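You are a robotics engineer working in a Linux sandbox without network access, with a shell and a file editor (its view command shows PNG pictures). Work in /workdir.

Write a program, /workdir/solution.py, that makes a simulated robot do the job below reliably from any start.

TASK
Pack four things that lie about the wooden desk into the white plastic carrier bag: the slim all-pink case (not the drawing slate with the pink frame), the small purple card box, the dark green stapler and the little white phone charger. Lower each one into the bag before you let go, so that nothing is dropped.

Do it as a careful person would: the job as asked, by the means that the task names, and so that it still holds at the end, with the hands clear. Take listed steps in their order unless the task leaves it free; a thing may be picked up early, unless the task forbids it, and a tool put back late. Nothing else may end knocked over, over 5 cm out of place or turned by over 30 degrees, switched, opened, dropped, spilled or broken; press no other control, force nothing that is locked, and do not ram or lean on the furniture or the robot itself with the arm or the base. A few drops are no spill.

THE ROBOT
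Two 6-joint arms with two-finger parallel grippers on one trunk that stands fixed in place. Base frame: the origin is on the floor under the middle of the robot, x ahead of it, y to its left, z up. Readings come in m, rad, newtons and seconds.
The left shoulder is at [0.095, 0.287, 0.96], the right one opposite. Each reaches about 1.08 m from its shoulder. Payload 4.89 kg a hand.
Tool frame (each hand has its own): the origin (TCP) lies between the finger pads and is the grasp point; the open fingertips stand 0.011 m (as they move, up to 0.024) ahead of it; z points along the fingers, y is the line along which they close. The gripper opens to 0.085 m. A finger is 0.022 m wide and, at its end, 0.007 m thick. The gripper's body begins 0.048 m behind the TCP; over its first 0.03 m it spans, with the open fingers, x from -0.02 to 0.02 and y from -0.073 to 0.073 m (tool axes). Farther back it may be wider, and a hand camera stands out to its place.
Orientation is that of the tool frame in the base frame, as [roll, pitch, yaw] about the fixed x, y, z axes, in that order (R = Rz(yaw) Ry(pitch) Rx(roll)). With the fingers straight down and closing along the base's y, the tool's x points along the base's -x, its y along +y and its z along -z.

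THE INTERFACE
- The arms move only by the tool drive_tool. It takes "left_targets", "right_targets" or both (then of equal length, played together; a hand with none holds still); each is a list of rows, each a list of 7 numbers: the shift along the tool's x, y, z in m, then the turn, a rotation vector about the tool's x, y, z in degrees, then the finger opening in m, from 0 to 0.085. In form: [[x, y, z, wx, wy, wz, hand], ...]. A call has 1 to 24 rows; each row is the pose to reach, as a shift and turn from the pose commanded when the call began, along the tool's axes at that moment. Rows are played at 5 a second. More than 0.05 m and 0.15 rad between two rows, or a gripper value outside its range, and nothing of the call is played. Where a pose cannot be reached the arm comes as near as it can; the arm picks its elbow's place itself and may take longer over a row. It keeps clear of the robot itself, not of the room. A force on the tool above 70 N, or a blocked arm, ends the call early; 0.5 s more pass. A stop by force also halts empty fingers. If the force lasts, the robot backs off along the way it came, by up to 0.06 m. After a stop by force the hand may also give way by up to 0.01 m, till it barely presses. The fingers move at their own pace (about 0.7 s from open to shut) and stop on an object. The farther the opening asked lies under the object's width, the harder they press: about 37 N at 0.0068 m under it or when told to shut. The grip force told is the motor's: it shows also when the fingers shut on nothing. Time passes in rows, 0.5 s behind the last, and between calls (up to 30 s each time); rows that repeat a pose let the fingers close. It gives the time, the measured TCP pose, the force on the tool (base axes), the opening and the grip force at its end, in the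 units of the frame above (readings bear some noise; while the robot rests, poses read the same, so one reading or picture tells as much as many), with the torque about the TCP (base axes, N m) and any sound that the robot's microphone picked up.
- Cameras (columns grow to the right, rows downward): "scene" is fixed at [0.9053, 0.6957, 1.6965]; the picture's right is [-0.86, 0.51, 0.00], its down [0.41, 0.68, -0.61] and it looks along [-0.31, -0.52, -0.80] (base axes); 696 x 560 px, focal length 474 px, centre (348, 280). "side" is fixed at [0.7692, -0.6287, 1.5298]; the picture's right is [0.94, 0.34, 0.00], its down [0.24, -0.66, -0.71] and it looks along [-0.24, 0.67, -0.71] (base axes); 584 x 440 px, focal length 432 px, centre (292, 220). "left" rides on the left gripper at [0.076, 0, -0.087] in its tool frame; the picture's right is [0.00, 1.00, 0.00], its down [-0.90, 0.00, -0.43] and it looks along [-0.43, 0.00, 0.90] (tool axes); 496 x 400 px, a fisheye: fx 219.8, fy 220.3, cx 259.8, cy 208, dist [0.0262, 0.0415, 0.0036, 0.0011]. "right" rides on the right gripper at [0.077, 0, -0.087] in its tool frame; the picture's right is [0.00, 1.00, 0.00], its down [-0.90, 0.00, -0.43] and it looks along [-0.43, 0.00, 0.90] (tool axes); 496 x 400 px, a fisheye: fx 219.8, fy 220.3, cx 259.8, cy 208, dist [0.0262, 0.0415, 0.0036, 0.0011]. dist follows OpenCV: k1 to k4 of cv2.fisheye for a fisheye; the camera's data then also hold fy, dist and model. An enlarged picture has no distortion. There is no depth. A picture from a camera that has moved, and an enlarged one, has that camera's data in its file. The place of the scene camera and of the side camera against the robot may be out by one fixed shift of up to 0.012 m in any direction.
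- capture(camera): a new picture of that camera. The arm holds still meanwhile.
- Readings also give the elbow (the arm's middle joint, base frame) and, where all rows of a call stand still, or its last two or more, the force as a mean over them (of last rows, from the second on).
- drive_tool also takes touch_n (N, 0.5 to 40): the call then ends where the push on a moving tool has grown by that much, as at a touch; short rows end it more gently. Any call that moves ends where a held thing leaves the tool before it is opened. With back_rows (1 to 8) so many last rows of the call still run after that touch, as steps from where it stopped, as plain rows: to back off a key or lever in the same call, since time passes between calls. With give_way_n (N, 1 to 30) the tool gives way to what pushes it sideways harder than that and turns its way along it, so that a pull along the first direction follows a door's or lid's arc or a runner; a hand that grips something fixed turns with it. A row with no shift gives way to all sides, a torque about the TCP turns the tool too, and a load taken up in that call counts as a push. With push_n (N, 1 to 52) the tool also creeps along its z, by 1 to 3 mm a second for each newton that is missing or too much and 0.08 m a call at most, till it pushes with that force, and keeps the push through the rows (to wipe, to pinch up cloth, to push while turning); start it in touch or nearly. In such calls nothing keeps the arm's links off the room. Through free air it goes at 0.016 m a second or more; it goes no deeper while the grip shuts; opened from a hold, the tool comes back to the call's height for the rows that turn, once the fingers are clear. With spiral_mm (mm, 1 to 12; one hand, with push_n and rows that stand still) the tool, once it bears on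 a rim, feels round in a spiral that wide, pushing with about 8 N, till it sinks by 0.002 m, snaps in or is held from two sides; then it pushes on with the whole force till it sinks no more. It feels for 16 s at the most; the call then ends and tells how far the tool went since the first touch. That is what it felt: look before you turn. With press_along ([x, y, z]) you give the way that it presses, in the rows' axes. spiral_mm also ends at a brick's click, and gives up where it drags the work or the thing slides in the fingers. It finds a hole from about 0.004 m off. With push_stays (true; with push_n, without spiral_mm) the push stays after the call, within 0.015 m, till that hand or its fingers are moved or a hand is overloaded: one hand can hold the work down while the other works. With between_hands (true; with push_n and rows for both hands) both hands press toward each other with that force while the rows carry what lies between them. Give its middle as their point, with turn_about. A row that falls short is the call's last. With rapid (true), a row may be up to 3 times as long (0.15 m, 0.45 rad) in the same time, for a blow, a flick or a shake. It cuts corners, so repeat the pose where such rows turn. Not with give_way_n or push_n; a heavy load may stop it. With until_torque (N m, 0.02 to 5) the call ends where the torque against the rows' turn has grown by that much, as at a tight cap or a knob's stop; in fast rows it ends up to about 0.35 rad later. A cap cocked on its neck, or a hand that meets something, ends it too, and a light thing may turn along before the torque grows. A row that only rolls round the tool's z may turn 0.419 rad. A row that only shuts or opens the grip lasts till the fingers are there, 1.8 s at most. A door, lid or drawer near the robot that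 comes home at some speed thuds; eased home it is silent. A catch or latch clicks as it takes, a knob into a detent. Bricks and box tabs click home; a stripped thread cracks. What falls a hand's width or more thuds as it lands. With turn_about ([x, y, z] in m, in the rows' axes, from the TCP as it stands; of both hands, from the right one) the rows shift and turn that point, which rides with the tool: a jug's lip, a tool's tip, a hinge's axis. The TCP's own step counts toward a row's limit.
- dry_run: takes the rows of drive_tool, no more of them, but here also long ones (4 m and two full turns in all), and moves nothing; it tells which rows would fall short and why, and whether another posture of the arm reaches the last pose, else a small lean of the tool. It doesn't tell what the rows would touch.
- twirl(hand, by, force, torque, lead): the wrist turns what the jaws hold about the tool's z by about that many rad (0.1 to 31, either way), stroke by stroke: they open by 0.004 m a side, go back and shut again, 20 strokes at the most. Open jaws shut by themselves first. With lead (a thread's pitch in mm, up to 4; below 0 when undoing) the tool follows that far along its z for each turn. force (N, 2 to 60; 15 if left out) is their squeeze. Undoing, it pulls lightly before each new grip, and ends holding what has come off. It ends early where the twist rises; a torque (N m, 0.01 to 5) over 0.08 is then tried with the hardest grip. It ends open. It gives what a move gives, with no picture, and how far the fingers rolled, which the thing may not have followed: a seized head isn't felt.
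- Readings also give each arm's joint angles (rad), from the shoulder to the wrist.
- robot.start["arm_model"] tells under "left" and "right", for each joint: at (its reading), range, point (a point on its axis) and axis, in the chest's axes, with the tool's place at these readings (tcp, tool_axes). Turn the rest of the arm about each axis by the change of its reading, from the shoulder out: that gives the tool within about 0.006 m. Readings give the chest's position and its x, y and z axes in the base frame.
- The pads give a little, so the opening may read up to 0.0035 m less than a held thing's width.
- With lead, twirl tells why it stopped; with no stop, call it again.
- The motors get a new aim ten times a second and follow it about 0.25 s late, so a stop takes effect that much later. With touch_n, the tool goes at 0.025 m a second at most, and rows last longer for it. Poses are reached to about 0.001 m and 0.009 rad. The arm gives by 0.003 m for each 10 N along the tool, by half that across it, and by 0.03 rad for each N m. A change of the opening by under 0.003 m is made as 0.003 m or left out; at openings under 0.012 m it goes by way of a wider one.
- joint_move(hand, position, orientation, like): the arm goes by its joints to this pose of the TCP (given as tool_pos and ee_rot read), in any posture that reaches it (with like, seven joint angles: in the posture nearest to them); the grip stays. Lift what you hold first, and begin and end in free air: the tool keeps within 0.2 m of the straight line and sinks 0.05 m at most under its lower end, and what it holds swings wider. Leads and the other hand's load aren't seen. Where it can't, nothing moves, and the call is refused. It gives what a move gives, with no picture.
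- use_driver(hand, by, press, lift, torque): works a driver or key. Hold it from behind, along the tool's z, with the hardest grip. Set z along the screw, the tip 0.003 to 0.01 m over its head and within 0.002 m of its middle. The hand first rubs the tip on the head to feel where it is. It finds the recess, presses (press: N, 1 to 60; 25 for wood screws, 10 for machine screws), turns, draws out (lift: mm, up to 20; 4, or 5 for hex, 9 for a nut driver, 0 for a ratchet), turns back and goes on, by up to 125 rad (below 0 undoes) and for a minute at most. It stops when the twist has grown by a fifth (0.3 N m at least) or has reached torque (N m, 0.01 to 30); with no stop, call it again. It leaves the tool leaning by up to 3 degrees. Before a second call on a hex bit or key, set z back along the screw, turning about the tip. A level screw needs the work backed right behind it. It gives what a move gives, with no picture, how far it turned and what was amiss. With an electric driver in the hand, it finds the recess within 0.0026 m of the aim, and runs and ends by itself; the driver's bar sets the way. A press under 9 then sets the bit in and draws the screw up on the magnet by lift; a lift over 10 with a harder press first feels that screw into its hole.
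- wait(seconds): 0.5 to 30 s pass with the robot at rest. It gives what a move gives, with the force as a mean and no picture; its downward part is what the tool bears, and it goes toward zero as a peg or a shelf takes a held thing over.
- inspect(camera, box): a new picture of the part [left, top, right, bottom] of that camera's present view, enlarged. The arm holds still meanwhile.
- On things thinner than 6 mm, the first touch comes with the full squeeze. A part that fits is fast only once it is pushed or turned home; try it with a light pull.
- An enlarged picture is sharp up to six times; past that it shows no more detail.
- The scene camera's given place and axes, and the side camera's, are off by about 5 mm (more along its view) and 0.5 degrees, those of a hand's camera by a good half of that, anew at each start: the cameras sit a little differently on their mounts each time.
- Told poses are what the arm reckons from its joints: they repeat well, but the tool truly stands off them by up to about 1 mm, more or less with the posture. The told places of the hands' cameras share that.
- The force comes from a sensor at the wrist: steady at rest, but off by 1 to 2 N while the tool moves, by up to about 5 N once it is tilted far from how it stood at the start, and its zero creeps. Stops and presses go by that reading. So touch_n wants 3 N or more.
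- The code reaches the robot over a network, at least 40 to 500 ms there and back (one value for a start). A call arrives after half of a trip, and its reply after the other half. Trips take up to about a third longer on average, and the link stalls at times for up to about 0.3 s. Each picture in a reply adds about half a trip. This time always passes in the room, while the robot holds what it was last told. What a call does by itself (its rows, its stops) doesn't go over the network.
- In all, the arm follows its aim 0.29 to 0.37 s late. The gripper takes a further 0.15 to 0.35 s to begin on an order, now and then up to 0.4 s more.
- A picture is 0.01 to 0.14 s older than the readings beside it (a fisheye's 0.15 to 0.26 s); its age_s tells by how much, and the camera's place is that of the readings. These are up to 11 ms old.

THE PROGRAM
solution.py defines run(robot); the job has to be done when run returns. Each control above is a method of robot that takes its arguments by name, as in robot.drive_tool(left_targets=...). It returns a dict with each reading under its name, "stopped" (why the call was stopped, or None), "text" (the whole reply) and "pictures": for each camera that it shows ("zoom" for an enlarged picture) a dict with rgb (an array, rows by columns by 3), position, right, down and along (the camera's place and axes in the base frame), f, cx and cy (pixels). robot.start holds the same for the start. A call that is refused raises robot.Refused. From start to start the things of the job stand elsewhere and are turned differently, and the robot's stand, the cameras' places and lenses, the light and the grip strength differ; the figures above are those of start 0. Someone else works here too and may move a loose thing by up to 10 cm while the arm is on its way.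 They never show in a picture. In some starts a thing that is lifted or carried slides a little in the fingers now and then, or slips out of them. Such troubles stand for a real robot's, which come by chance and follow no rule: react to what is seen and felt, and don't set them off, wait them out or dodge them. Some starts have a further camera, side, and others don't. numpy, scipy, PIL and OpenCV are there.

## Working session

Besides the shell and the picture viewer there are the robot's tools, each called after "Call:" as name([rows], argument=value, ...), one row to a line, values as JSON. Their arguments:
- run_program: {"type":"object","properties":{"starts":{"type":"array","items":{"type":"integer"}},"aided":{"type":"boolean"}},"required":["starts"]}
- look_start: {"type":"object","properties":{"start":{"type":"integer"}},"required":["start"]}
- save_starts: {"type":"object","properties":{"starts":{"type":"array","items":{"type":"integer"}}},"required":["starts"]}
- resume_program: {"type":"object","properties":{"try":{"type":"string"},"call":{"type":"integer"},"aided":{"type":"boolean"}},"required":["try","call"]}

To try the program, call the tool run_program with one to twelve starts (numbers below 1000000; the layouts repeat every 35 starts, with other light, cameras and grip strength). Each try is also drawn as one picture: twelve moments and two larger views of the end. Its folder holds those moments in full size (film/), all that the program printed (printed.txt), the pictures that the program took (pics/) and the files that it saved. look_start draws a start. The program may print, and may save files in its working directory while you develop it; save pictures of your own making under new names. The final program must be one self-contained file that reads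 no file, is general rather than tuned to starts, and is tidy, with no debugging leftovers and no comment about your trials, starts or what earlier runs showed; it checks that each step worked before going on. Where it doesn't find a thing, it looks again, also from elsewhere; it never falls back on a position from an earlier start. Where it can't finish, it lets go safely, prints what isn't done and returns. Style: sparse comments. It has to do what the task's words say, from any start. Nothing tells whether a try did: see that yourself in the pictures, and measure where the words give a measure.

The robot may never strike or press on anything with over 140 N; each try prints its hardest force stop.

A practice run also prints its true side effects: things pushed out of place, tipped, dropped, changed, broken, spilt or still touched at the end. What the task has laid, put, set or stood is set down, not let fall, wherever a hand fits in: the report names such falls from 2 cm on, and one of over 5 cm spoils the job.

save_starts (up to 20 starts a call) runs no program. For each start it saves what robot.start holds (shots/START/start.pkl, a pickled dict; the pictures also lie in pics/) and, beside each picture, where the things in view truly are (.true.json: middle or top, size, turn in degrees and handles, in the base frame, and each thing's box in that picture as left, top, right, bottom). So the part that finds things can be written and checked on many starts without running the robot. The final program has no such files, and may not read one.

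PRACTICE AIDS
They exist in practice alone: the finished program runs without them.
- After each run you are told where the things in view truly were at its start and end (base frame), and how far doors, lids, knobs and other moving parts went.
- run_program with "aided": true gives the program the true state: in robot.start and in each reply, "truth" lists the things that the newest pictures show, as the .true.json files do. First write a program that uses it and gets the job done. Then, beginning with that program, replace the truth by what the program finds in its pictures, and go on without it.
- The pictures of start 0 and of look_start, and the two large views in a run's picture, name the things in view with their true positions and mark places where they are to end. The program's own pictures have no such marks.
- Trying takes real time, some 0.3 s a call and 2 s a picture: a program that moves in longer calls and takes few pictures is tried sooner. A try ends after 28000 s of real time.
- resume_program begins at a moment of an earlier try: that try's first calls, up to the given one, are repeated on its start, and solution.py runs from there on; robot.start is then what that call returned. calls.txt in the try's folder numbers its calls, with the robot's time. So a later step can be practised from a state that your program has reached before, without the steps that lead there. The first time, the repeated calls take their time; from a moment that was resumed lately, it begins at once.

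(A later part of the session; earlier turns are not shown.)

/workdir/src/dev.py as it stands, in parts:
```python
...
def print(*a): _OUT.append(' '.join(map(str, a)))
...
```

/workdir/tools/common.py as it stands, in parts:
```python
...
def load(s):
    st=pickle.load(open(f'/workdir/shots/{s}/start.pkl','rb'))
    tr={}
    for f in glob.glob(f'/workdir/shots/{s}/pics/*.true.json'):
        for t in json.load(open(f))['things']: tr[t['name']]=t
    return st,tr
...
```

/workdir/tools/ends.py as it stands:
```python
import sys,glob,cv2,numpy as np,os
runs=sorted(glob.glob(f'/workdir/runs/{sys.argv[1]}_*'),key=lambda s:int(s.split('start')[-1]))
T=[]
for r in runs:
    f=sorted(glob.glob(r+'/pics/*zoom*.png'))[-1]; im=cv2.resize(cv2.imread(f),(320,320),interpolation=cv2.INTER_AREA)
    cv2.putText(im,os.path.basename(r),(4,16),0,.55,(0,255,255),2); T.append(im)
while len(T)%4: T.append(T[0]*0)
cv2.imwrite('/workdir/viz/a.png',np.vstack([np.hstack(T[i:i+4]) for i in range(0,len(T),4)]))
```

View /workdir/viz/a.png

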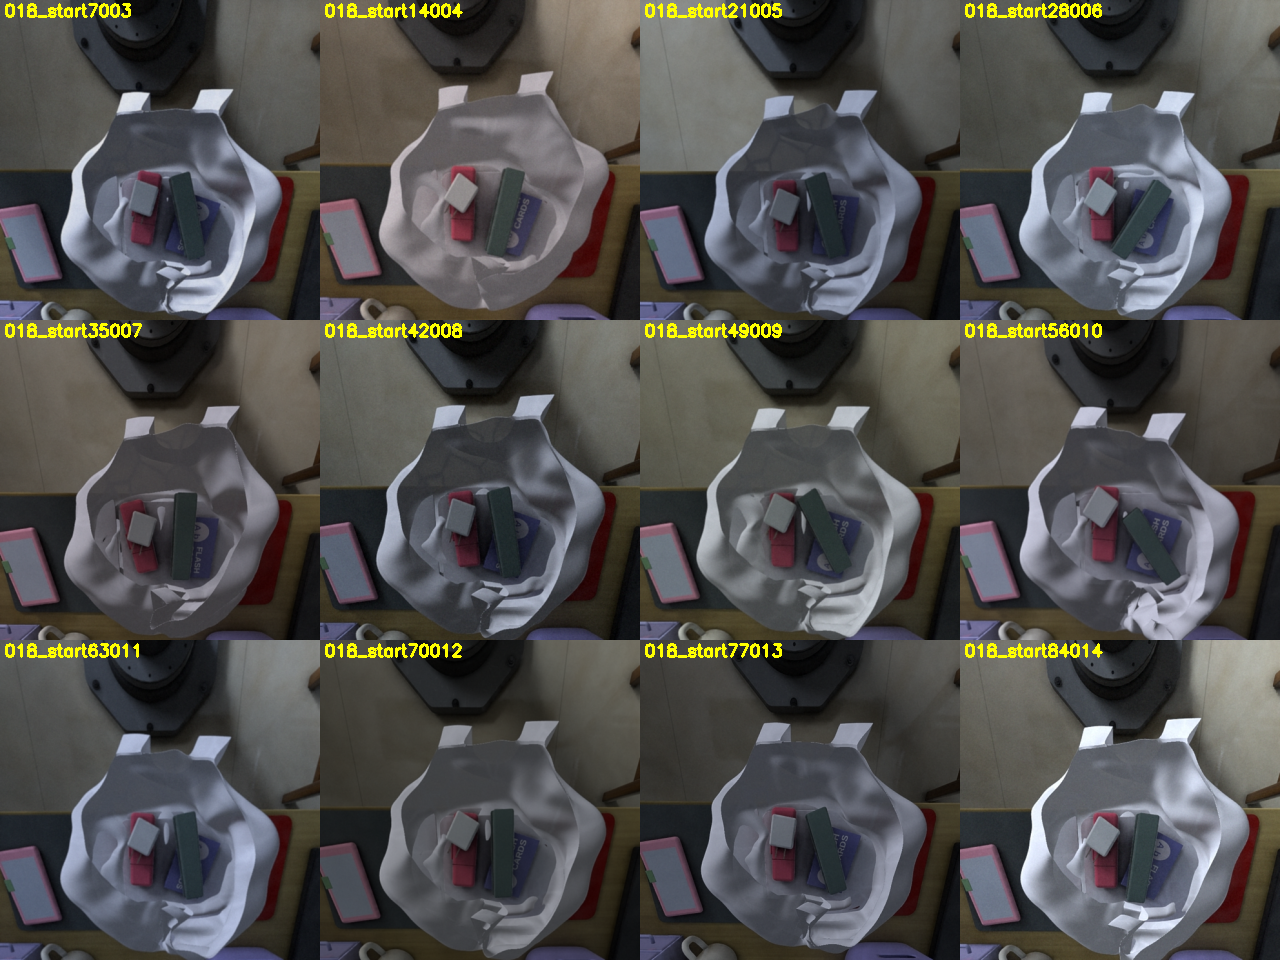

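Call:
run_program(starts=[105015,140016,175017,210018,245019,280020,315021,350022,385023,420024,455025], aided=false)

```text
start 105015: the program ran to its end; ended at 465 s after 230 calls; force stops 0; side effects: none; picture: runs/019_start105015/film.png
truly, at the start (base frame, m): toy harmonica case middle [0.628, -0.13, 0.738], turned -90.0 degrees; white carrier bag middle [0.696, 0.082, 0.778]; card box middle [0.734, 0.606, 0.76], turned 72.0 degrees; stapler middle [0.683, 0.383, 0.762], turned 86.0 degrees; phone charger middle [0.773, -0.219, 0.736], turned -85.0 degrees
truly, at the end (base frame, m): toy harmonica case middle [0.662, 0.052, 0.74], turned -6.0 degrees; white carrier bag middle [0.696, 0.087, 0.775]; card box middle [0.684, 0.129, 0.74], turned 168.0 degrees; stapler middle [0.674, 0.112, 0.762], turned -6.0 degrees; phone charger middle [0.647, 0.051, 0.761], turned -119.0 degrees; laptop lid middle [0.761, 0.5, 0.747], turned to -0.0 degrees (shut 0.0, open 125.0); computer mouse middle [0.785, 0.415, 0.769], turned 70.0 degrees; laptop middle [0.765, 0.5, 0.733], turned -87.0 degrees; drawing slate middle [0.717, -0.145, 0.733], turned -82.0 degrees; eraser middle [0.86, -0.205, 0.805], turned -75.0 degrees; upper mini drawer middle [0.894, -0.215, 0.812], slid to 0.0 (shut 0.0, open 0.105); grey writing pad middle [0.702, -0.091, 0.726], turned -90.0 degrees; eraser middle [0.86, -0.225, 0.742], turned -75.0 degrees; mini drawer chest middle [0.9, -0.215, 0.792], turned -90.0 degrees; school book middle [0.74, 0.535, 0.628], turned 2.0 degrees; hair claw middle [0.77, -0.655, 0.777], turned -140.0 degrees
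truly, parts that move: green stapler arm turns from 0 (shut) to 6 (open) degrees: -0 at the start, -0 to -0 on the way, -0 at the end; laptop lid turns from 0 (shut) to 125 (open) degrees: -0 at the start, -0 to -0 on the way, -0 at the end; upper mini drawer slides from 0 (shut) to 105 (open) mm: 0 at the start, 0 to 0 on the way, 0 at the end; lower mini drawer slides from 0 (shut) to 105 (open) mm: 0 at the start, 0 to 0 on the way, 0 at the end; torch button slides from 0 (shut) to 2 (open) mm: -0 at the start, -0 to -0 on the way, -0 at the end; keyboard tray slides from 0 (shut) to 240 (open) mm: 0 at the start, 0 to 0 on the way, 0 at the end; top desk drawer slides from 0 (shut) to 292 (open) mm: 0 at the start, 0 to 0 on the way, 0 at the end
All four things are in the bag.

start 140016: the program ran to its end; ended at 318 s after 199 calls; force stops 0; side effects: none; picture: runs/019_start140016/film.png
truly, at the start (base frame, m): toy harmonica case middle [0.628, -0.18, 0.738], turned -90.0 degrees; white carrier bag middle [0.696, 0.032, 0.778]; card box middle [0.787, 0.494, 0.76], turned -85.0 degrees; stapler middle [0.68, 0.527, 0.762], turned 117.0 degrees; phone charger middle [0.629, -0.282, 0.736], turned -82.0 degrees
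truly, at the end (base frame, m): toy harmonica case middle [0.652, 0.0, 0.74], turned 9.0 degrees; white carrier bag middle [0.693, 0.032, 0.776]; card box middle [0.681, 0.078, 0.74], turned -15.0 degrees; stapler middle [0.669, 0.07, 0.762], turned -155.0 degrees; phone charger middle [0.647, -0.004, 0.761], turned -108.0 degrees; laptop lid middle [0.761, 0.45, 0.747], turned to -0.0 degrees (shut 0.0, open 125.0); computer mouse middle [0.785, 0.365, 0.769], turned 70.0 degrees; laptop middle [0.765, 0.45, 0.733], turned -87.0 degrees; drawing slate middle [0.715, -0.195, 0.733], turned -82.0 degrees; eraser middle [0.86, -0.255, 0.805], turned -75.0 degrees; upper mini drawer middle [0.894, -0.265, 0.812], slid to 0.0 (shut 0.0, open 0.105); grey writing pad middle [0.7, -0.141, 0.726], turned -90.0 degrees; eraser middle [0.86, -0.275, 0.742], turned -75.0 degrees; mini drawer chest middle [0.9, -0.265, 0.792], turned -90.0 degrees; hair claw middle [0.77, -0.705, 0.777], turned -140.0 degrees; lower mini drawer middle [0.894, -0.265, 0.749], slid to 0.0 (shut 0.0, open 0.105)
truly, parts that move: green stapler arm turns from 0 (shut) to 6 (open) degrees: -0 at the start, -0 to -0 on the way, -0 at the end; laptop lid turns from 0 (shut) to 125 (open) degrees: -0 at the start, -0 to -0 on the way, -0 at the end; upper mini drawer slides from 0 (shut) to 105 (open) mm: 0 at the start, 0 to 0 on the way, 0 at the end; lower mini drawer slides from 0 (shut) to 105 (open) mm: 0 at the start, 0 to 0 on the way, 0 at the end; torch button slides from 0 (shut) to 2 (open) mm: -0 at the start, -0 to -0 on the way, -0 at the end; top desk drawer slides from 0 (shut) to 292 (open) mm: 0 at the start, 0 to 0 on the way, 0 at the end
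All four things are in the bag.

start 175017: the program ran to its end; ended at 349 s after 199 calls; force stops 0; side effects: none; picture: runs/019_start175017/film.png
truly, at the start (base frame, m): toy harmonica case middle [0.578, -0.18, 0.738], turned -90.0 degrees; white carrier bag middle [0.646, 0.032, 0.778]; card box middle [0.67, 0.533, 0.76], turned 10.0 degrees; stapler middle [0.63, 0.37, 0.762], turned -90.0 degrees; phone charger middle [0.657, -0.283, 0.736], turned 77.0 degrees; green stapler arm middle [0.63, 0.367, 0.783], turned to -0.0 degrees (shut 0.0, open 6.0); computer mouse middle [0.735, 0.365, 0.769], turned 70.0 degrees; laptop lid middle [0.711, 0.45, 0.747], turned to -0.0 degrees (shut 0.0, open 125.0)
truly, at the end (base frame, m): toy harmonica case middle [0.612, -0.002, 0.74], turned -1.0 degrees; white carrier bag middle [0.643, 0.033, 0.775]; card box middle [0.631, 0.076, 0.74], turned -16.0 degrees; stapler middle [0.623, 0.071, 0.762], turned -159.0 degrees; phone charger middle [0.579, 0.008, 0.761], turned 57.0 degrees; laptop lid middle [0.711, 0.45, 0.747], turned to -0.0 degrees (shut 0.0, open 125.0); computer mouse middle [0.735, 0.365, 0.769], turned 70.0 degrees; laptop middle [0.715, 0.45, 0.733], turned -87.0 degrees; eraser middle [0.81, -0.255, 0.805], turned -75.0 degrees; upper mini drawer middle [0.844, -0.265, 0.812], slid to 0.0 (shut 0.0, open 0.105); drawing slate middle [0.665, -0.195, 0.733], turned -82.0 degrees; mini drawer chest middle [0.85, -0.265, 0.792], turned -90.0 degrees; eraser middle [0.81, -0.275, 0.742], turned -75.0 degrees; grey writing pad middle [0.65, -0.141, 0.726], turned -90.0 degrees; lower mini drawer middle [0.844, -0.265, 0.749], slid to 0.0 (shut 0.0, open 0.105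); hair claw middle [0.72, -0.705, 0.777], turned -140.0 degrees
truly, parts that move: green stapler arm turns from 0 (shut) to 6 (open) degrees: -0 at the start, -0 to -0 on the way, -0 at the end; laptop lid turns from 0 (shut) to 125 (open) degrees: -0 at the start, -0 to -0 on the way, -0 at the end; upper mini drawer slides from 0 (shut) to 105 (open) mm: 0 at the start, 0 to 0 on the way, 0 at the end; lower mini drawer slides from 0 (shut) to 105 (open) mm: 0 at the start, 0 to 0 on the way, 0 at the end; torch button slides from 0 (shut) to 2 (open) mm: -0 at the start, -0 to -0 on the way, -0 at the end; keyboard tray slides from 0 (shut) to 240 (open) mm: 0 at the start, 0 to 0 on the way, 0 at the end; top desk drawer slides from 0 (shut) to 292 (open) mm: 0 at the start, 0 to 0 on the way, 0 at the end
All four things are in the bag.

start 210018: the program ran to its end; ended at 357 s after 201 calls; force stops 0; side effects: none; picture: runs/019_start210018/film.png
truly, at the start (base frame, m): toy harmonica case middle [0.678, -0.18, 0.738], turned -90.0 degrees; white carrier bag middle [0.746, 0.032, 0.778]; card box middle [0.744, 0.532, 0.76], turned 173.0 degrees; stapler middle [0.719, 0.382, 0.762], turned 81.0 degrees; phone charger middle [0.823, -0.269, 0.736], turned -85.0 degrees; green stapler arm middle [0.719, 0.385, 0.783], turned to -0.0 degrees (shut 0.0, open 6.0)
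truly, at the end (base frame, m): toy harmonica case middle [0.709, -0.005, 0.74], turned -6.0 degrees; white carrier bag middle [0.743, 0.033, 0.776]; card box middle [0.727, 0.073, 0.74], turned 164.0 degrees; stapler middle [0.721, 0.066, 0.762], turned 17.0 degrees; phone charger middle [0.698, -0.001, 0.761], turned -110.0 degrees; laptop lid middle [0.811, 0.45, 0.747], turned to -0.0 degrees (shut 0.0, open 125.0); computer mouse middle [0.835, 0.365, 0.769], turned 70.0 degrees; laptop middle [0.815, 0.45, 0.733], turned -87.0 degrees; drawing slate middle [0.765, -0.195, 0.733], turned -82.0 degrees; eraser middle [0.91, -0.255, 0.805], turned -75.0 degrees; grey writing pad middle [0.75, -0.141, 0.726], turned -90.0 degrees; upper mini drawer middle [0.944, -0.265, 0.812], slid to 0.0 (shut 0.0, open 0.105)
truly, parts that move: green stapler arm turns from 0 (shut) to 6 (open) degrees: -0 at the start, -0 to -0 on the way, -0 at the end; laptop lid turns from 0 (shut) to 125 (open) degrees: -0 at the start, -0 to -0 on the way, -0 at the end; upper mini drawer slides from 0 (shut) to 105 (open) mm: 0 at the start, 0 to 0 on the way, 0 at the end; lower mini drawer slides from 0 (shut) to 105 (open) mm: 0 at the start, 0 to 0 on the way, 0 at the end; torch button slides from 0 (shut) to 2 (open) mm: -0 at the start, -0 to -0 on the way, -0 at the end; top desk drawer slides from 0 (shut) to 292 (open) mm: 0 at the start, 0 to 0 on the way, 0 at the end
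All four things are in the bag.

start 245019: the program ran to its end; ended at 328 s after 201 calls; force stops 0; side effects: none; picture: runs/019_start245019/film.png
truly, at the start (base frame, m): toy harmonica case middle [0.578, -0.18, 0.738], turned -90.0 degrees; white carrier bag middle [0.646, 0.032, 0.778]; card box middle [0.724, 0.578, 0.76], turned -172.0 degrees; stapler middle [0.651, 0.49, 0.762], turned -5.0 degrees; phone charger middle [0.723, -0.269, 0.736], turned -85.0 degrees
truly, at the end (base frame, m): toy harmonica case middle [0.607, 0.003, 0.74], turned -3.0 degrees; white carrier bag middle [0.644, 0.033, 0.776]; card box middle [0.63, 0.072, 0.74], turned 164.0 degrees; stapler middle [0.621, 0.071, 0.762], turned 26.0 degrees; phone charger middle [0.597, -0.001, 0.761], turned -117.0 degrees; laptop lid middle [0.711, 0.45, 0.747], turned to -0.0 degrees (shut 0.0, open 125.0); computer mouse middle [0.735, 0.365, 0.769], turned 70.0 degrees; laptop middle [0.715, 0.45, 0.733], turned -87.0 degrees; eraser middle [0.81, -0.255, 0.805], turned -75.0 degrees; upper mini drawer middle [0.844, -0.265, 0.812], slid to 0.0 (shut 0.0, open 0.105); drawing slate middle [0.665, -0.195, 0.733], turned -82.0 degrees; mini drawer chest middle [0.85, -0.265, 0.792], turned -90.0 degrees; eraser middle [0.81, -0.275, 0.742], turned -75.0 degrees; grey writing pad middle [0.65, -0.141, 0.726], turned -90.0 degrees; lower mini drawer middle [0.844, -0.265, 0.749], slid to 0.0 (shut 0.0, open 0.105); hair claw middle [0.72, -0.705, 0.777], turned -140.0 degrees
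truly, parts that move: green stapler arm turns from 0 (shut) to 6 (open) degrees: -0 at the start, -0 to -0 on the way, -0 at the end; laptop lid turns from 0 (shut) to 125 (open) degrees: -0 at the start, -0 to -0 on the way, -0 at the end; upper mini drawer slides from 0 (shut) to 105 (open) mm: 0 at the start, 0 to 0 on the way, 0 at the end; lower mini drawer slides from 0 (shut) to 105 (open) mm: 0 at the start, 0 to 0 on the way, 0 at the end; torch button slides from 0 (shut) to 2 (open) mm: -0 at the start, -0 to -0 on the way, -0 at the end; top desk drawer slides from 0 (shut) to 292 (open) mm: 0 at the start, 0 to 0 on the way, 0 at the end; keyboard tray slides from 0 (shut) to 240 (open) mm: 0 at the start, 0 to 0 on the way, 0 at the end
All four things are in the bag.

start 280020: the program ran to its end; ended at 320 s after 199 calls; force stops 0; side effects: none; picture: runs/019_start280020/film.png
truly, at the start (base frame, m): toy harmonica case middle [0.678, -0.18, 0.738], turned -90.0 degrees; white carrier bag middle [0.746, 0.032, 0.778]; card box middle [0.862, 0.513, 0.76], turned -104.0 degrees; stapler middle [0.73, 0.37, 0.762], turned -90.0 degrees; phone charger middle [0.691, -0.28, 0.736], turned 120.0 degrees
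truly, at the end (base frame, m): toy harmonica case middle [0.711, 0.001, 0.74], turned -3.0 degrees; white carrier bag middle [0.744, 0.033, 0.776]; card box middle [0.731, 0.075, 0.74], turned 161.0 degrees; stapler middle [0.724, 0.072, 0.762], turned 15.0 degrees; phone charger middle [0.678, 0.006, 0.761], turned 70.0 degrees; laptop lid middle [0.811, 0.45, 0.747], turned to -0.0 degrees (shut 0.0, open 125.0); computer mouse middle [0.835, 0.365, 0.769], turned 70.0 degrees; laptop middle [0.815, 0.45, 0.733], turned -87.0 degrees; drawing slate middle [0.765, -0.195, 0.733], turned -82.0 degrees; eraser middle [0.91, -0.255, 0.805], turned -75.0 degrees; grey writing pad middle [0.75, -0.141, 0.726], turned -90.0 degrees; upper mini drawer middle [0.944, -0.265, 0.812], slid to 0.0 (shut 0.0, open 0.105)
truly, parts that move: green stapler arm turns from 0 (shut) to 6 (open) degrees: -0 at the start, -0 to -0 on the way, -0 at the end; laptop lid turns from 0 (shut) to 125 (open) degrees: -0 at the start, -0 to -0 on the way, -0 at the end; upper mini drawer slides from 0 (shut) to 105 (open) mm: 0 at the start, 0 to 0 on the way, 0 at the end; lower mini drawer slides from 0 (shut) to 105 (open) mm: 0 at the start, 0 to 0 on the way, 0 at the end; torch button slides from 0 (shut) to 2 (open) mm: -0 at the start, -0 to -0 on the way, -0 at the end; top desk drawer slides from 0 (shut) to 292 (open) mm: 0 at the start, 0 to 0 on the way, 0 at the end
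All four things are in the bag.

start 315021: the program ran to its end; ended at 414 s after 199 calls; force stops 0; side effects: none; picture: runs/019_start315021/film.png
truly, at the start (base frame, m): toy harmonica case middle [0.628, -0.18, 0.738], turned -90.0 degrees; white carrier bag middle [0.696, 0.032, 0.778]; card box middle [0.693, 0.57, 0.76], turned -166.0 degrees; stapler middle [0.824, 0.525, 0.762], turned 32.0 degrees; phone charger middle [0.773, -0.269, 0.736], turned -85.0 degrees
truly, at the end (base frame, m): toy harmonica case middle [0.664, 0.002, 0.74], turned -1.0 degrees; white carrier bag middle [0.695, 0.032, 0.776]; card box middle [0.683, 0.079, 0.74], turned 164.0 degrees; stapler middle [0.669, 0.066, 0.762], turned 16.0 degrees; phone charger middle [0.654, 0.001, 0.761], turned -98.0 degrees; laptop lid middle [0.761, 0.45, 0.747], turned to -0.0 degrees (shut 0.0, open 125.0); computer mouse middle [0.785, 0.365, 0.769], turned 70.0 degrees; laptop middle [0.765, 0.45, 0.733], turned -87.0 degrees; drawing slate middle [0.715, -0.195, 0.733], turned -82.0 degrees; eraser middle [0.86, -0.255, 0.805], turned -75.0 degrees; upper mini drawer middle [0.894, -0.265, 0.812], slid to 0.0 (shut 0.0, open 0.105); grey writing pad middle [0.7, -0.141, 0.726], turned -90.0 degrees; eraser middle [0.86, -0.275, 0.742], turned -75.0 degrees; mini drawer chest middle [0.9, -0.265, 0.792], turned -90.0 degrees; lower mini drawer middle [0.894, -0.265, 0.749], slid to 0.0 (shut 0.0, open 0.105); hair claw middle [0.77, -0.705, 0.777], turned -140.0 degrees
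truly, parts that move: laptop lid turns from 0 (shut) to 125 (open) degrees: -0 at the start, -0 to -0 on the way, -0 at the end; green stapler arm turns from 0 (shut) to 6 (open) degrees: -0 at the start, -0 to -0 on the way, -0 at the end; upper mini drawer slides from 0 (shut) to 105 (open) mm: 0 at the start, 0 to 0 on the way, 0 at the end; lower mini drawer slides from 0 (shut) to 105 (open) mm: 0 at the start, 0 to 0 on the way, 0 at the end; torch button slides from 0 (shut) to 2 (open) mm: -0 at the start, -0 to -0 on the way, -0 at the end; top desk drawer slides from 0 (shut) to 292 (open) mm: 0 at the start, 0 to 0 on the way, 0 at the end
All four things are in the bag.

start 350022: the program ran to its end; ended at 457 s after 340 calls; force stops 0; side effects: none; picture: runs/019_start350022/film.png
truly, at the start (base frame, m): toy harmonica case middle [0.578, -0.18, 0.738], turned -90.0 degrees; white carrier bag middle [0.646, 0.032, 0.778]; card box middle [0.63, 0.581, 0.76], turned -155.0 degrees; stapler middle [0.63, 0.37, 0.762], turned -90.0 degrees; phone charger middle [0.672, -0.281, 0.736], turned 66.0 degrees; green stapler arm middle [0.63, 0.367, 0.783], turned to -0.0 degrees (shut 0.0, open 6.0); computer mouse middle [0.735, 0.365, 0.769], turned 70.0 degrees; laptop lid middle [0.711, 0.45, 0.747], turned to -0.0 degrees (shut 0.0, open 125.0); laptop middle [0.715, 0.45, 0.733], turned -87.0 degrees
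truly, at the end (base frame, m): toy harmonica case middle [0.615, -0.001, 0.74], turned -10.0 degrees; white carrier bag middle [0.646, 0.037, 0.776]; card box middle [0.632, 0.08, 0.74], turned 164.0 degrees; stapler middle [0.619, 0.064, 0.762], turned -7.0 degrees; phone charger middle [0.581, 0.012, 0.761], turned 65.0 degrees; laptop lid middle [0.711, 0.45, 0.747], turned to -0.0 degrees (shut 0.0, open 125.0); computer mouse middle [0.735, 0.365, 0.769], turned 70.0 degrees; laptop middle [0.715, 0.45, 0.733], turned -87.0 degrees; eraser middle [0.81, -0.255, 0.805], turned -75.0 degrees; upper mini drawer middle [0.844, -0.265, 0.812], slid to 0.0 (shut 0.0, open 0.105); drawing slate middle [0.663, -0.195, 0.733], turned -82.0 degrees; eraser middle [0.81, -0.275, 0.742], turned -75.0 degrees; mini drawer chest middle [0.85, -0.265, 0.792], turned -90.0 degrees; grey writing pad middle [0.648, -0.141, 0.726], turned -90.0 degrees; lower mini drawer middle [0.844, -0.265, 0.749], slid to 0.0 (shut 0.0, open 0.105); hair claw middle [0.72, -0.705, 0.777], turned -140.0 degrees
truly, parts that move: green stapler arm turns from 0 (shut) to 6 (open) degrees: -0 at the start, -0 to -0 on the way, -0 at the end; laptop lid turns from 0 (shut) to 125 (open) degrees: -0 at the start, -0 to -0 on the way, -0 at the end; upper mini drawer slides from 0 (shut) to 105 (open) mm: 0 at the start, 0 to 0 on the way, 0 at the end; lower mini drawer slides from 0 (shut) to 105 (open) mm: 0 at the start, 0 to 0 on the way, 0 at the end; torch button slides from 0 (shut) to 2 (open) mm: -0 at the start, -0 to -0 on the way, -0 at the end; keyboard tray slides from 0 (shut) to 240 (open) mm: 0 at the start, 0 to 0 on the way, 0 at the end; top desk drawer slides from 0 (shut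) to 292 (open) mm: 0 at the start, 0 to 0 on the way, 0 at the end
All four things are in the bag.

start 385023: the program ran to its end; ended at 421 s after 201 calls; force stops 0; side effects: none; picture: runs/019_start385023/film.png
truly, at the start (base frame, m): toy harmonica case middle [0.628, -0.18, 0.738], turned -90.0 degrees; white carrier bag middle [0.696, 0.032, 0.778]; card box middle [0.751, 0.549, 0.76], turned -89.0 degrees; stapler middle [0.835, 0.497, 0.762], turned -108.0 degrees; phone charger middle [0.773, -0.269, 0.736], turned -85.0 degrees
truly, at the end (base frame, m): toy harmonica case middle [0.659, 0.002, 0.74], turned 0.0 degrees; white carrier bag middle [0.694, 0.033, 0.776]; card box middle [0.68, 0.074, 0.74], turned -16.0 degrees; stapler middle [0.667, 0.059, 0.762], turned 172.0 degrees; phone charger middle [0.652, -0.001, 0.761], turned -106.0 degrees; laptop lid middle [0.761, 0.45, 0.747], turned to -0.0 degrees (shut 0.0, open 125.0); computer mouse middle [0.785, 0.365, 0.769], turned 70.0 degrees; laptop middle [0.765, 0.45, 0.733], turned -87.0 degrees; drawing slate middle [0.715, -0.195, 0.733], turned -82.0 degrees; eraser middle [0.86, -0.255, 0.805], turned -75.0 degrees; upper mini drawer middle [0.894, -0.265, 0.812], slid to 0.0 (shut 0.0, open 0.105); grey writing pad middle [0.7, -0.141, 0.726], turned -90.0 degrees; eraser middle [0.86, -0.275, 0.742], turned -75.0 degrees; mini drawer chest middle [0.9, -0.265, 0.792], turned -90.0 degrees; lower mini drawer middle [0.894, -0.265, 0.749], slid to 0.0 (shut 0.0, open 0.105); hair claw middle [0.77, -0.705, 0.777], turned -140.0 degrees
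truly, parts that move: laptop lid turns from 0 (shut) to 125 (open) degrees: -0 at the start, -0 to -0 on the way, -0 at the end; green stapler arm turns from 0 (shut) to 6 (open) degrees: -0 at the start, -0 to -0 on the way, -0 at the end; upper mini drawer slides from 0 (shut) to 105 (open) mm: 0 at the start, 0 to 0 on the way, 0 at the end; lower mini drawer slides from 0 (shut) to 105 (open) mm: 0 at the start, 0 to 0 on the way, 0 at the end; torch button slides from 0 (shut) to 2 (open) mm: -0 at the start, -0 to -0 on the way, -0 at the end; top desk drawer slides from 0 (shut) to 292 (open) mm: 0 at the start, 0 to 0 on the way, 0 at the end
All four things are in the bag.

start 420024: the program ran to its end; ended at 365 s after 200 calls; force stops 0; side effects: none; picture: runs/019_start420024/film.png
truly, at the start (base frame, m): toy harmonica case middle [0.578, -0.18, 0.738], turned -90.0 degrees; white carrier bag middle [0.646, 0.032, 0.778]; card box middle [0.704, 0.573, 0.76], turned 49.0 degrees; stapler middle [0.744, 0.451, 0.762], turned 5.0 degrees; phone charger middle [0.639, -0.284, 0.736], turned -84.0 degrees
truly, at the end (base frame, m): toy harmonica case middle [0.613, 0.002, 0.74], turned 1.0 degrees; white carrier bag middle [0.644, 0.032, 0.776]; card box middle [0.634, 0.079, 0.74], turned -18.0 degrees; stapler middle [0.622, 0.061, 0.762], turned -1.0 degrees; phone charger middle [0.594, -0.005, 0.761], turned -129.0 degrees; laptop lid middle [0.711, 0.45, 0.747], turned to -0.0 degrees (shut 0.0, open 125.0); computer mouse middle [0.735, 0.365, 0.769], turned 70.0 degrees; laptop middle [0.715, 0.45, 0.733], turned -87.0 degrees; eraser middle [0.81, -0.255, 0.805], turned -75.0 degrees; upper mini drawer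 middle [0.844, -0.265, 0.812], slid to 0.0 (shut 0.0, open 0.105); drawing slate middle [0.665, -0.195, 0.733], turned -82.0 degrees; eraser middle [0.81, -0.275, 0.742], turned -75.0 degrees; mini drawer chest middle [0.85, -0.265, 0.792], turned -90.0 degrees; grey writing pad middle [0.65, -0.141, 0.726], turned -90.0 degrees; lower mini drawer middle [0.844, -0.265, 0.749], slid to 0.0 (shut 0.0, open 0.105); hair claw middle [0.72, -0.705, 0.777], turned -140.0 degrees
truly, parts that move: green stapler arm turns from 0 (shut) to 6 (open) degrees: -0 at the start, -0 to -0 on the way, -0 at the end; laptop lid turns from 0 (shut) to 125 (open) degrees: -0 at the start, -0 to -0 on the way, -0 at the end; upper mini drawer slides from 0 (shut) to 105 (open) mm: 0 at the start, 0 to 0 on the way, 0 at the end; lower mini drawer slides from 0 (shut) to 105 (open) mm: 0 at the start, 0 to 0 on the way, 0 at the end; torch button slides from 0 (shut) to 2 (open) mm: -0 at the start, -0 to -0 on the way, -0 at the end; top desk drawer slides from 0 (shut) to 292 (open) mm: 0 at the start, 0 to 0 on the way, 0 at the end
All four things are in the bag.

start 455025: the program ran to its end; ended at 343 s after 201 calls; force stops 0; side effects: none; picture: runs/019_start455025/film.png
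truly, at the start (base frame, m): toy harmonica case middle [0.628, -0.18, 0.738], turned -90.0 degrees; white carrier bag middle [0.696, 0.032, 0.778]; card box middle [0.688, 0.513, 0.76], turned -99.0 degrees; stapler middle [0.68, 0.37, 0.762], turned -90.0 degrees; phone charger middle [0.773, -0.269, 0.736], turned -85.0 degrees; green stapler arm middle [0.68, 0.367, 0.783], turned to -0.0 degrees (shut 0.0, open 6.0)
truly, at the end (base frame, m): toy harmonica case middle [0.656, 0.003, 0.74], turned -4.0 degrees; white carrier bag middle [0.695, 0.035, 0.775]; card box middle [0.682, 0.077, 0.74], turned 164.0 degrees; stapler middle [0.669, 0.07, 0.762], turned 16.0 degrees; phone charger middle [0.643, 0.002, 0.761], turned -106.0 degrees; laptop lid middle [0.761, 0.45, 0.747], turned to -0.0 degrees (shut 0.0, open 125.0); computer mouse middle [0.785, 0.365, 0.769], turned 70.0 degrees; laptop middle [0.765, 0.45, 0.733], turned -87.0 degrees; drawing slate middle [0.713, -0.195, 0.733], turned -82.0 degrees; eraser middle [0.86, -0.255, 0.805], turned -75.0 degrees; upper mini drawer middle [0.894, -0.265, 0.812], slid to 0.0 (shut 0.0, open 0.105); grey writing pad middle [0.698, -0.141, 0.726], turned -90.0 degrees; eraser middle [0.86, -0.275, 0.742], turned -75.0 degrees; mini drawer chest middle [0.9, -0.265, 0.792], turned -90.0 degrees; lower mini drawer middle [0.894, -0.265, 0.749], slid to 0.0 (shut 0.0, open 0.105); hair claw middle [0.77, -0.705, 0.777], turned -140.0 degrees
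truly, parts that move: green stapler arm turns from 0 (shut) to 6 (open) degrees: -0 at the start, -0 to -0 on the way, -0 at the end; laptop lid turns from 0 (shut) to 125 (open) degrees: -0 at the start, -0 to -0 on the way, -0 at the end; upper mini drawer slides from 0 (shut) to 105 (open) mm: 0 at the start, 0 to 0 on the way, 0 at the end; lower mini drawer slides from 0 (shut) to 105 (open) mm: 0 at the start, 0 to 0 on the way, 0 at the end; torch button slides from 0 (shut) to 2 (open) mm: -0 at the start, -0 to -0 on the way, -0 at the end; top desk drawer slides from 0 (shut) to 292 (open) mm: 0 at the start, 0 to 0 on the way, 0 at the end
All four things are in the bag.
```

```bash
cd /workdir; python tools/ends.py 019; cat > tools/seq.py <<'EOF'
import sys,glob,json,numpy as np,os
for run in sys.argv[1:]:
    print('==',run)
    fs=[f for f in sorted(glob.glob(f'/workdir/runs/{run}/pics/*.png')) if not os.path.basename(f).startswith('000')]
    calls=[l.split() for l in open(f'/workdir/runs/{run}/calls.txt') if l.split() and l.split()[-1] in('capture','inspect')]
    out=[]
    for c,f in zip(calls,fs[-len(calls):]):
        j=json.load(open(f[:-4]+'.json')); p=j['position']
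        out.append((int(c[0]),c[-1],os.path.basename(f),np.round(p,2).tolist()))
    i=0; s=[]
    while i<len(out):
        o=out[i]
        if o[1]=='inspect': o=out[i+4]; s.append(f'{o[0]}:Z{o[3][:2]}'); i+=5
        elif i+4<len(out) and all(q[1]=='capture' and abs(q[3][2]-o[3][2])<.011 and np.hypot(q[3][0]-o[3][0],q[3][1]-o[3][1])<.09 for q in out[i:i+5]): o=out[i+4]; s.append(f'{o[0]}:W{o[3][:2]}'); i+=5
        else: s.append(f'{o[0]}:c({o[2][:-4]}){o[3]}'); i+=1
    print(' '.join(x.replace(' ','') for x in s if int(x.split(':')[0])>38))
EOF
head -5 runs/019_start350022/calls.txt; python tools/seq.py 019_start350022 019_start105015 018_start7003 018_start21005 018_start42008 018_start84014 017_start63 017_start70
```

```text
1 1.4 s drive_tool
2 4.3 s drive_tool
3 4.4 s capture
4 5.8 s drive_tool
5 5.9 s capture
== 019_start350022
48:Z[0.61,0.02] 58:Z[0.63,0.58] 61:c(072_left)[0.56,0.55,0.94] 75:Z[0.63,0.58] 85:Z[0.66,0.53] 88:c(104_left)[0.6,0.51,0.94] 92:c(109_left)[0.6,0.51,0.86] 96:c(115_left)[0.52,-0.03,1.08] 113:Z[0.6,0.02] 124:Z[0.58,-0.18] 127:c(151_right)[0.58,-0.09,0.93] 131:c(156_right)[0.58,-0.09,0.85] 135:c(160_right)[0.52,0.08,1.1] 152:Z[0.6,0.03] 162:Z[0.68,-0.29] 172:W[0.68,-0.12] 182:Z[0.68,-0.29] 192:Z[0.78,-0.16] 202:Z[0.68,-0.29] 213:W[0.75,0.42] 223:W[0.66,0.2] 234:Z[0.8,-0.14] 244:Z[0.68,-0.29] 254:W[0.74,-0.3] 264:Z[0.68,-0.28] 274:Z[0.79,-0.16] 277:c(312_right)[0.61,-0.25,0.93] 281:c(317_right)[0.61,-0.25,0.85] 285:c(321_right)[0.53,0.09,1.09] 301:Z[0.6,0.03] 312:Z[0.63,0.37] 315:c(354_left)[0.63,0.44,0.96] 319:c(358_left)[0.63,0.45,0.88] 323:c(362_left)[0.53,-0.02,1.1] 339:Z[0.59,0.03]
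== 019_start105015
48:Z[0.65,0.08] 58:Z[0.73,0.6] 61:c(075_left)[0.76,0.68,0.95] 65:c(080_left)[0.76,0.68,0.87] 69:c(086_left)[0.57,0.03,1.08] 86:Z[0.65,0.08] 97:Z[0.63,-0.13] 100:c(124_right)[0.63,-0.04,0.93] 104:c(129_right)[0.63,-0.04,0.85] 108:c(133_right)[0.57,0.13,1.1] 125:Z[0.65,0.08] 135:Z[0.76,-0.22] 138:c(167_right)[0.67,-0.23,0.91] 142:c(172_right)[0.67,-0.23,0.83] 146:c(176_right)[0.56,0.11,1.08] 162:Z[0.64,0.08] 173:Z[0.68,0.38] 176:c(210_left)[0.68,0.31,0.96] 192:Z[0.68,0.38] 202:Z[0.7,0.47] 205:c(241_left)[0.7,0.4,0.96] 209:c(246_left)[0.7,0.4,0.88] 213:c(250_left)[0.59,0.05,1.11] 229:Z[0.64,0.07]
== 018_start7003
48:Z[0.6,0.07] 58:Z[0.76,0.53] 61:c(072_left)[0.69,0.51,0.94] 65:c(077_left)[0.69,0.51,0.86] 69:c(083_left)[0.52,0.03,1.08] 86:Z[0.6,0.08] 97:Z[0.58,-0.13] 100:c(121_right)[0.58,-0.05,0.93] 104:c(126_right)[0.58,-0.05,0.85] 108:c(131_right)[0.53,0.11,1.11] 125:Z[0.6,0.08] 135:Z[0.71,-0.22] 138:c(165_right)[0.62,-0.23,0.9] 142:c(169_right)[0.62,-0.23,0.82] 146:c(174_right)[0.5,0.1,1.08] 162:Z[0.59,0.07] 173:Z[0.63,0.42] 176:c(208_left)[0.63,0.32,0.95] 192:Z[0.63,0.42] 202:Z[0.65,0.49] 205:c(239_left)[0.64,0.59,0.94] 209:c(243_left)[0.64,0.59,0.86] 213:c(247_left)[0.55,-0.02,1.08] 229:Z[0.59,0.07]
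== 018_start21005
48:Z[0.65,0.03] 58:Z[0.74,0.49] 61:c(072_left)[0.67,0.51,0.94] 75:Z[0.74,0.48] 85:Z[0.76,0.55] 88:c(104_left)[0.68,0.58,0.94] 92:c(109_left)[0.68,0.58,0.87] 96:c(115_left)[0.57,-0.04,1.08] 113:Z[0.65,0.03] 124:Z[0.63,-0.18] 127:c(150_right)[0.63,-0.09,0.93] 131:c(155_right)[0.63,-0.09,0.85] 135:c(159_right)[0.56,0.06,1.1] 152:Z[0.65,0.03] 162:Z[0.76,-0.27] 165:c(193_right)[0.66,-0.28,0.9] 169:c(197_right)[0.66,-0.28,0.82] 173:c(202_right)[0.56,0.07,1.08] 189:Z[0.64,0.02] 200:Z[0.68,0.37] 203:c(236_left)[0.68,0.28,0.96] 207:c(240_left)[0.68,0.28,0.88] 211:c(244_left)[0.61,-0.06,1.1] 227:Z[0.64,0.02]
== 018_start42008
48:Z[0.65,0.03] 58:Z[0.7,0.55] 61:c(072_left)[0.65,0.61,0.94] 65:c(077_left)[0.66,0.61,0.86] 78:Z[0.7,0.55] 88:Z[0.73,0.5] 91:c(108_left)[0.69,0.56,0.94] 95:c(113_left)[0.69,0.56,0.86] 99:c(118_left)[0.57,-0.02,1.07] 115:Z[0.65,0.03] 126:Z[0.63,-0.18] 129:c(152_right)[0.63,-0.09,0.93] 133:c(156_right)[0.63,-0.09,0.85] 137:c(161_right)[0.56,0.06,1.1] 154:Z[0.65,0.03] 164:Z[0.76,-0.27] 167:c(194_right)[0.67,-0.28,0.9] 171:c(199_right)[0.67,-0.28,0.82] 175:c(203_right)[0.56,0.07,1.07] 191:Z[0.64,0.03] 202:Z[0.68,0.37] 205:c(237_left)[0.68,0.28,0.95] 209:c(241_left)[0.68,0.28,0.87] 213:c(245_left)[0.6,-0.07,1.09] 229:Z[0.64,0.03]
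== 018_start84014
48:Z[0.6,0.02] 58:Z[0.69,0.53] 61:c(074_left)[0.64,0.48,0.94] 77:Z[0.69,0.53] 87:Z[0.65,0.44] 90:c(109_left)[0.61,0.4,0.94] 94:c(114_left)[0.61,0.4,0.86] 98:c(119_left)[0.52,-0.01,1.08] 115:Z[0.6,0.03] 126:Z[0.58,-0.19] 129:c(155_right)[0.58,-0.09,0.93] 133:c(159_right)[0.58,-0.09,0.85] 137:c(164_right)[0.52,0.05,1.09] 153:Z[0.6,0.02] 163:Z[0.71,-0.28] 166:c(197_right)[0.63,-0.24,0.91] 170:c(201_right)[0.63,-0.24,0.83] 174:c(206_right)[0.54,0.08,1.08] 190:Z[0.59,0.02] 201:Z[0.62,0.32] 204:c(239_left)[0.62,0.42,0.95] 208:c(243_left)[0.62,0.42,0.87] 212:c(247_left)[0.5,-0.04,1.08] 228:Z[0.59,0.02]
== 017_start63
48:Z[0.71,0.02] 58:Z[0.86,0.59] 61:c(074_left)[0.85,0.66,0.94] 65:c(079_left)[0.85,0.66,0.86] 69:c(085_left)[0.62,-0.03,1.08] 86:Z[0.7,0.03] 97:Z[0.68,-0.18] 100:c(122_right)[0.68,-0.1,0.93] 104:c(127_right)[0.68,-0.1,0.85] 108:c(131_right)[0.63,0.05,1.1] 125:Z[0.7,0.02] 135:Z[0.81,-0.27] 138:c(166_right)[0.73,-0.28,0.91] 142:c(170_right)[0.73,-0.28,0.83] 146:c(175_right)[0.64,0.08,1.09] 162:Z[0.69,0.02] 173:Z[0.72,0.46] 176:c(209_left)[0.72,0.54,0.95] 192:Z[0.72,0.45] 202:Z[0.78,0.49] 205:c(240_left)[0.76,0.4,0.95] 209:c(244_left)[0.76,0.4,0.87] 213:c(248_left)[0.66,-0.05,1.09] 229:Z[0.69,0.02]
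== 017_start70
48:Z[0.61,0.03] 58:Z[0.64,0.03] 68:Z[0.77,0.54] 71:c(084_left)[0.69,0.56,0.94] 75:c(089_left)[0.69,0.56,0.86] 79:c(095_left)[0.52,-0.02,1.08] 96:Z[0.6,0.03] 107:Z[0.58,-0.18] 110:c(132_right)[0.58,-0.1,0.94] 114:c(137_right)[0.58,-0.1,0.86] 118:c(141_right)[0.54,0.09,1.11] 135:Z[0.6,0.02] 145:Z[0.72,-0.27] 148:c(175_right)[0.63,-0.28,0.91] 152:c(180_right)[0.63,-0.28,0.83] 156:c(184_right)[0.51,0.05,1.08] 172:Z[0.6,0.02] 183:Z[0.63,0.41] 186:c(218_left)[0.6,0.48,0.96] 190:c(222_left)[0.6,0.48,0.88] 194:c(227_left)[0.49,0.0,1.1] 210:Z[0.6,0.03]
```

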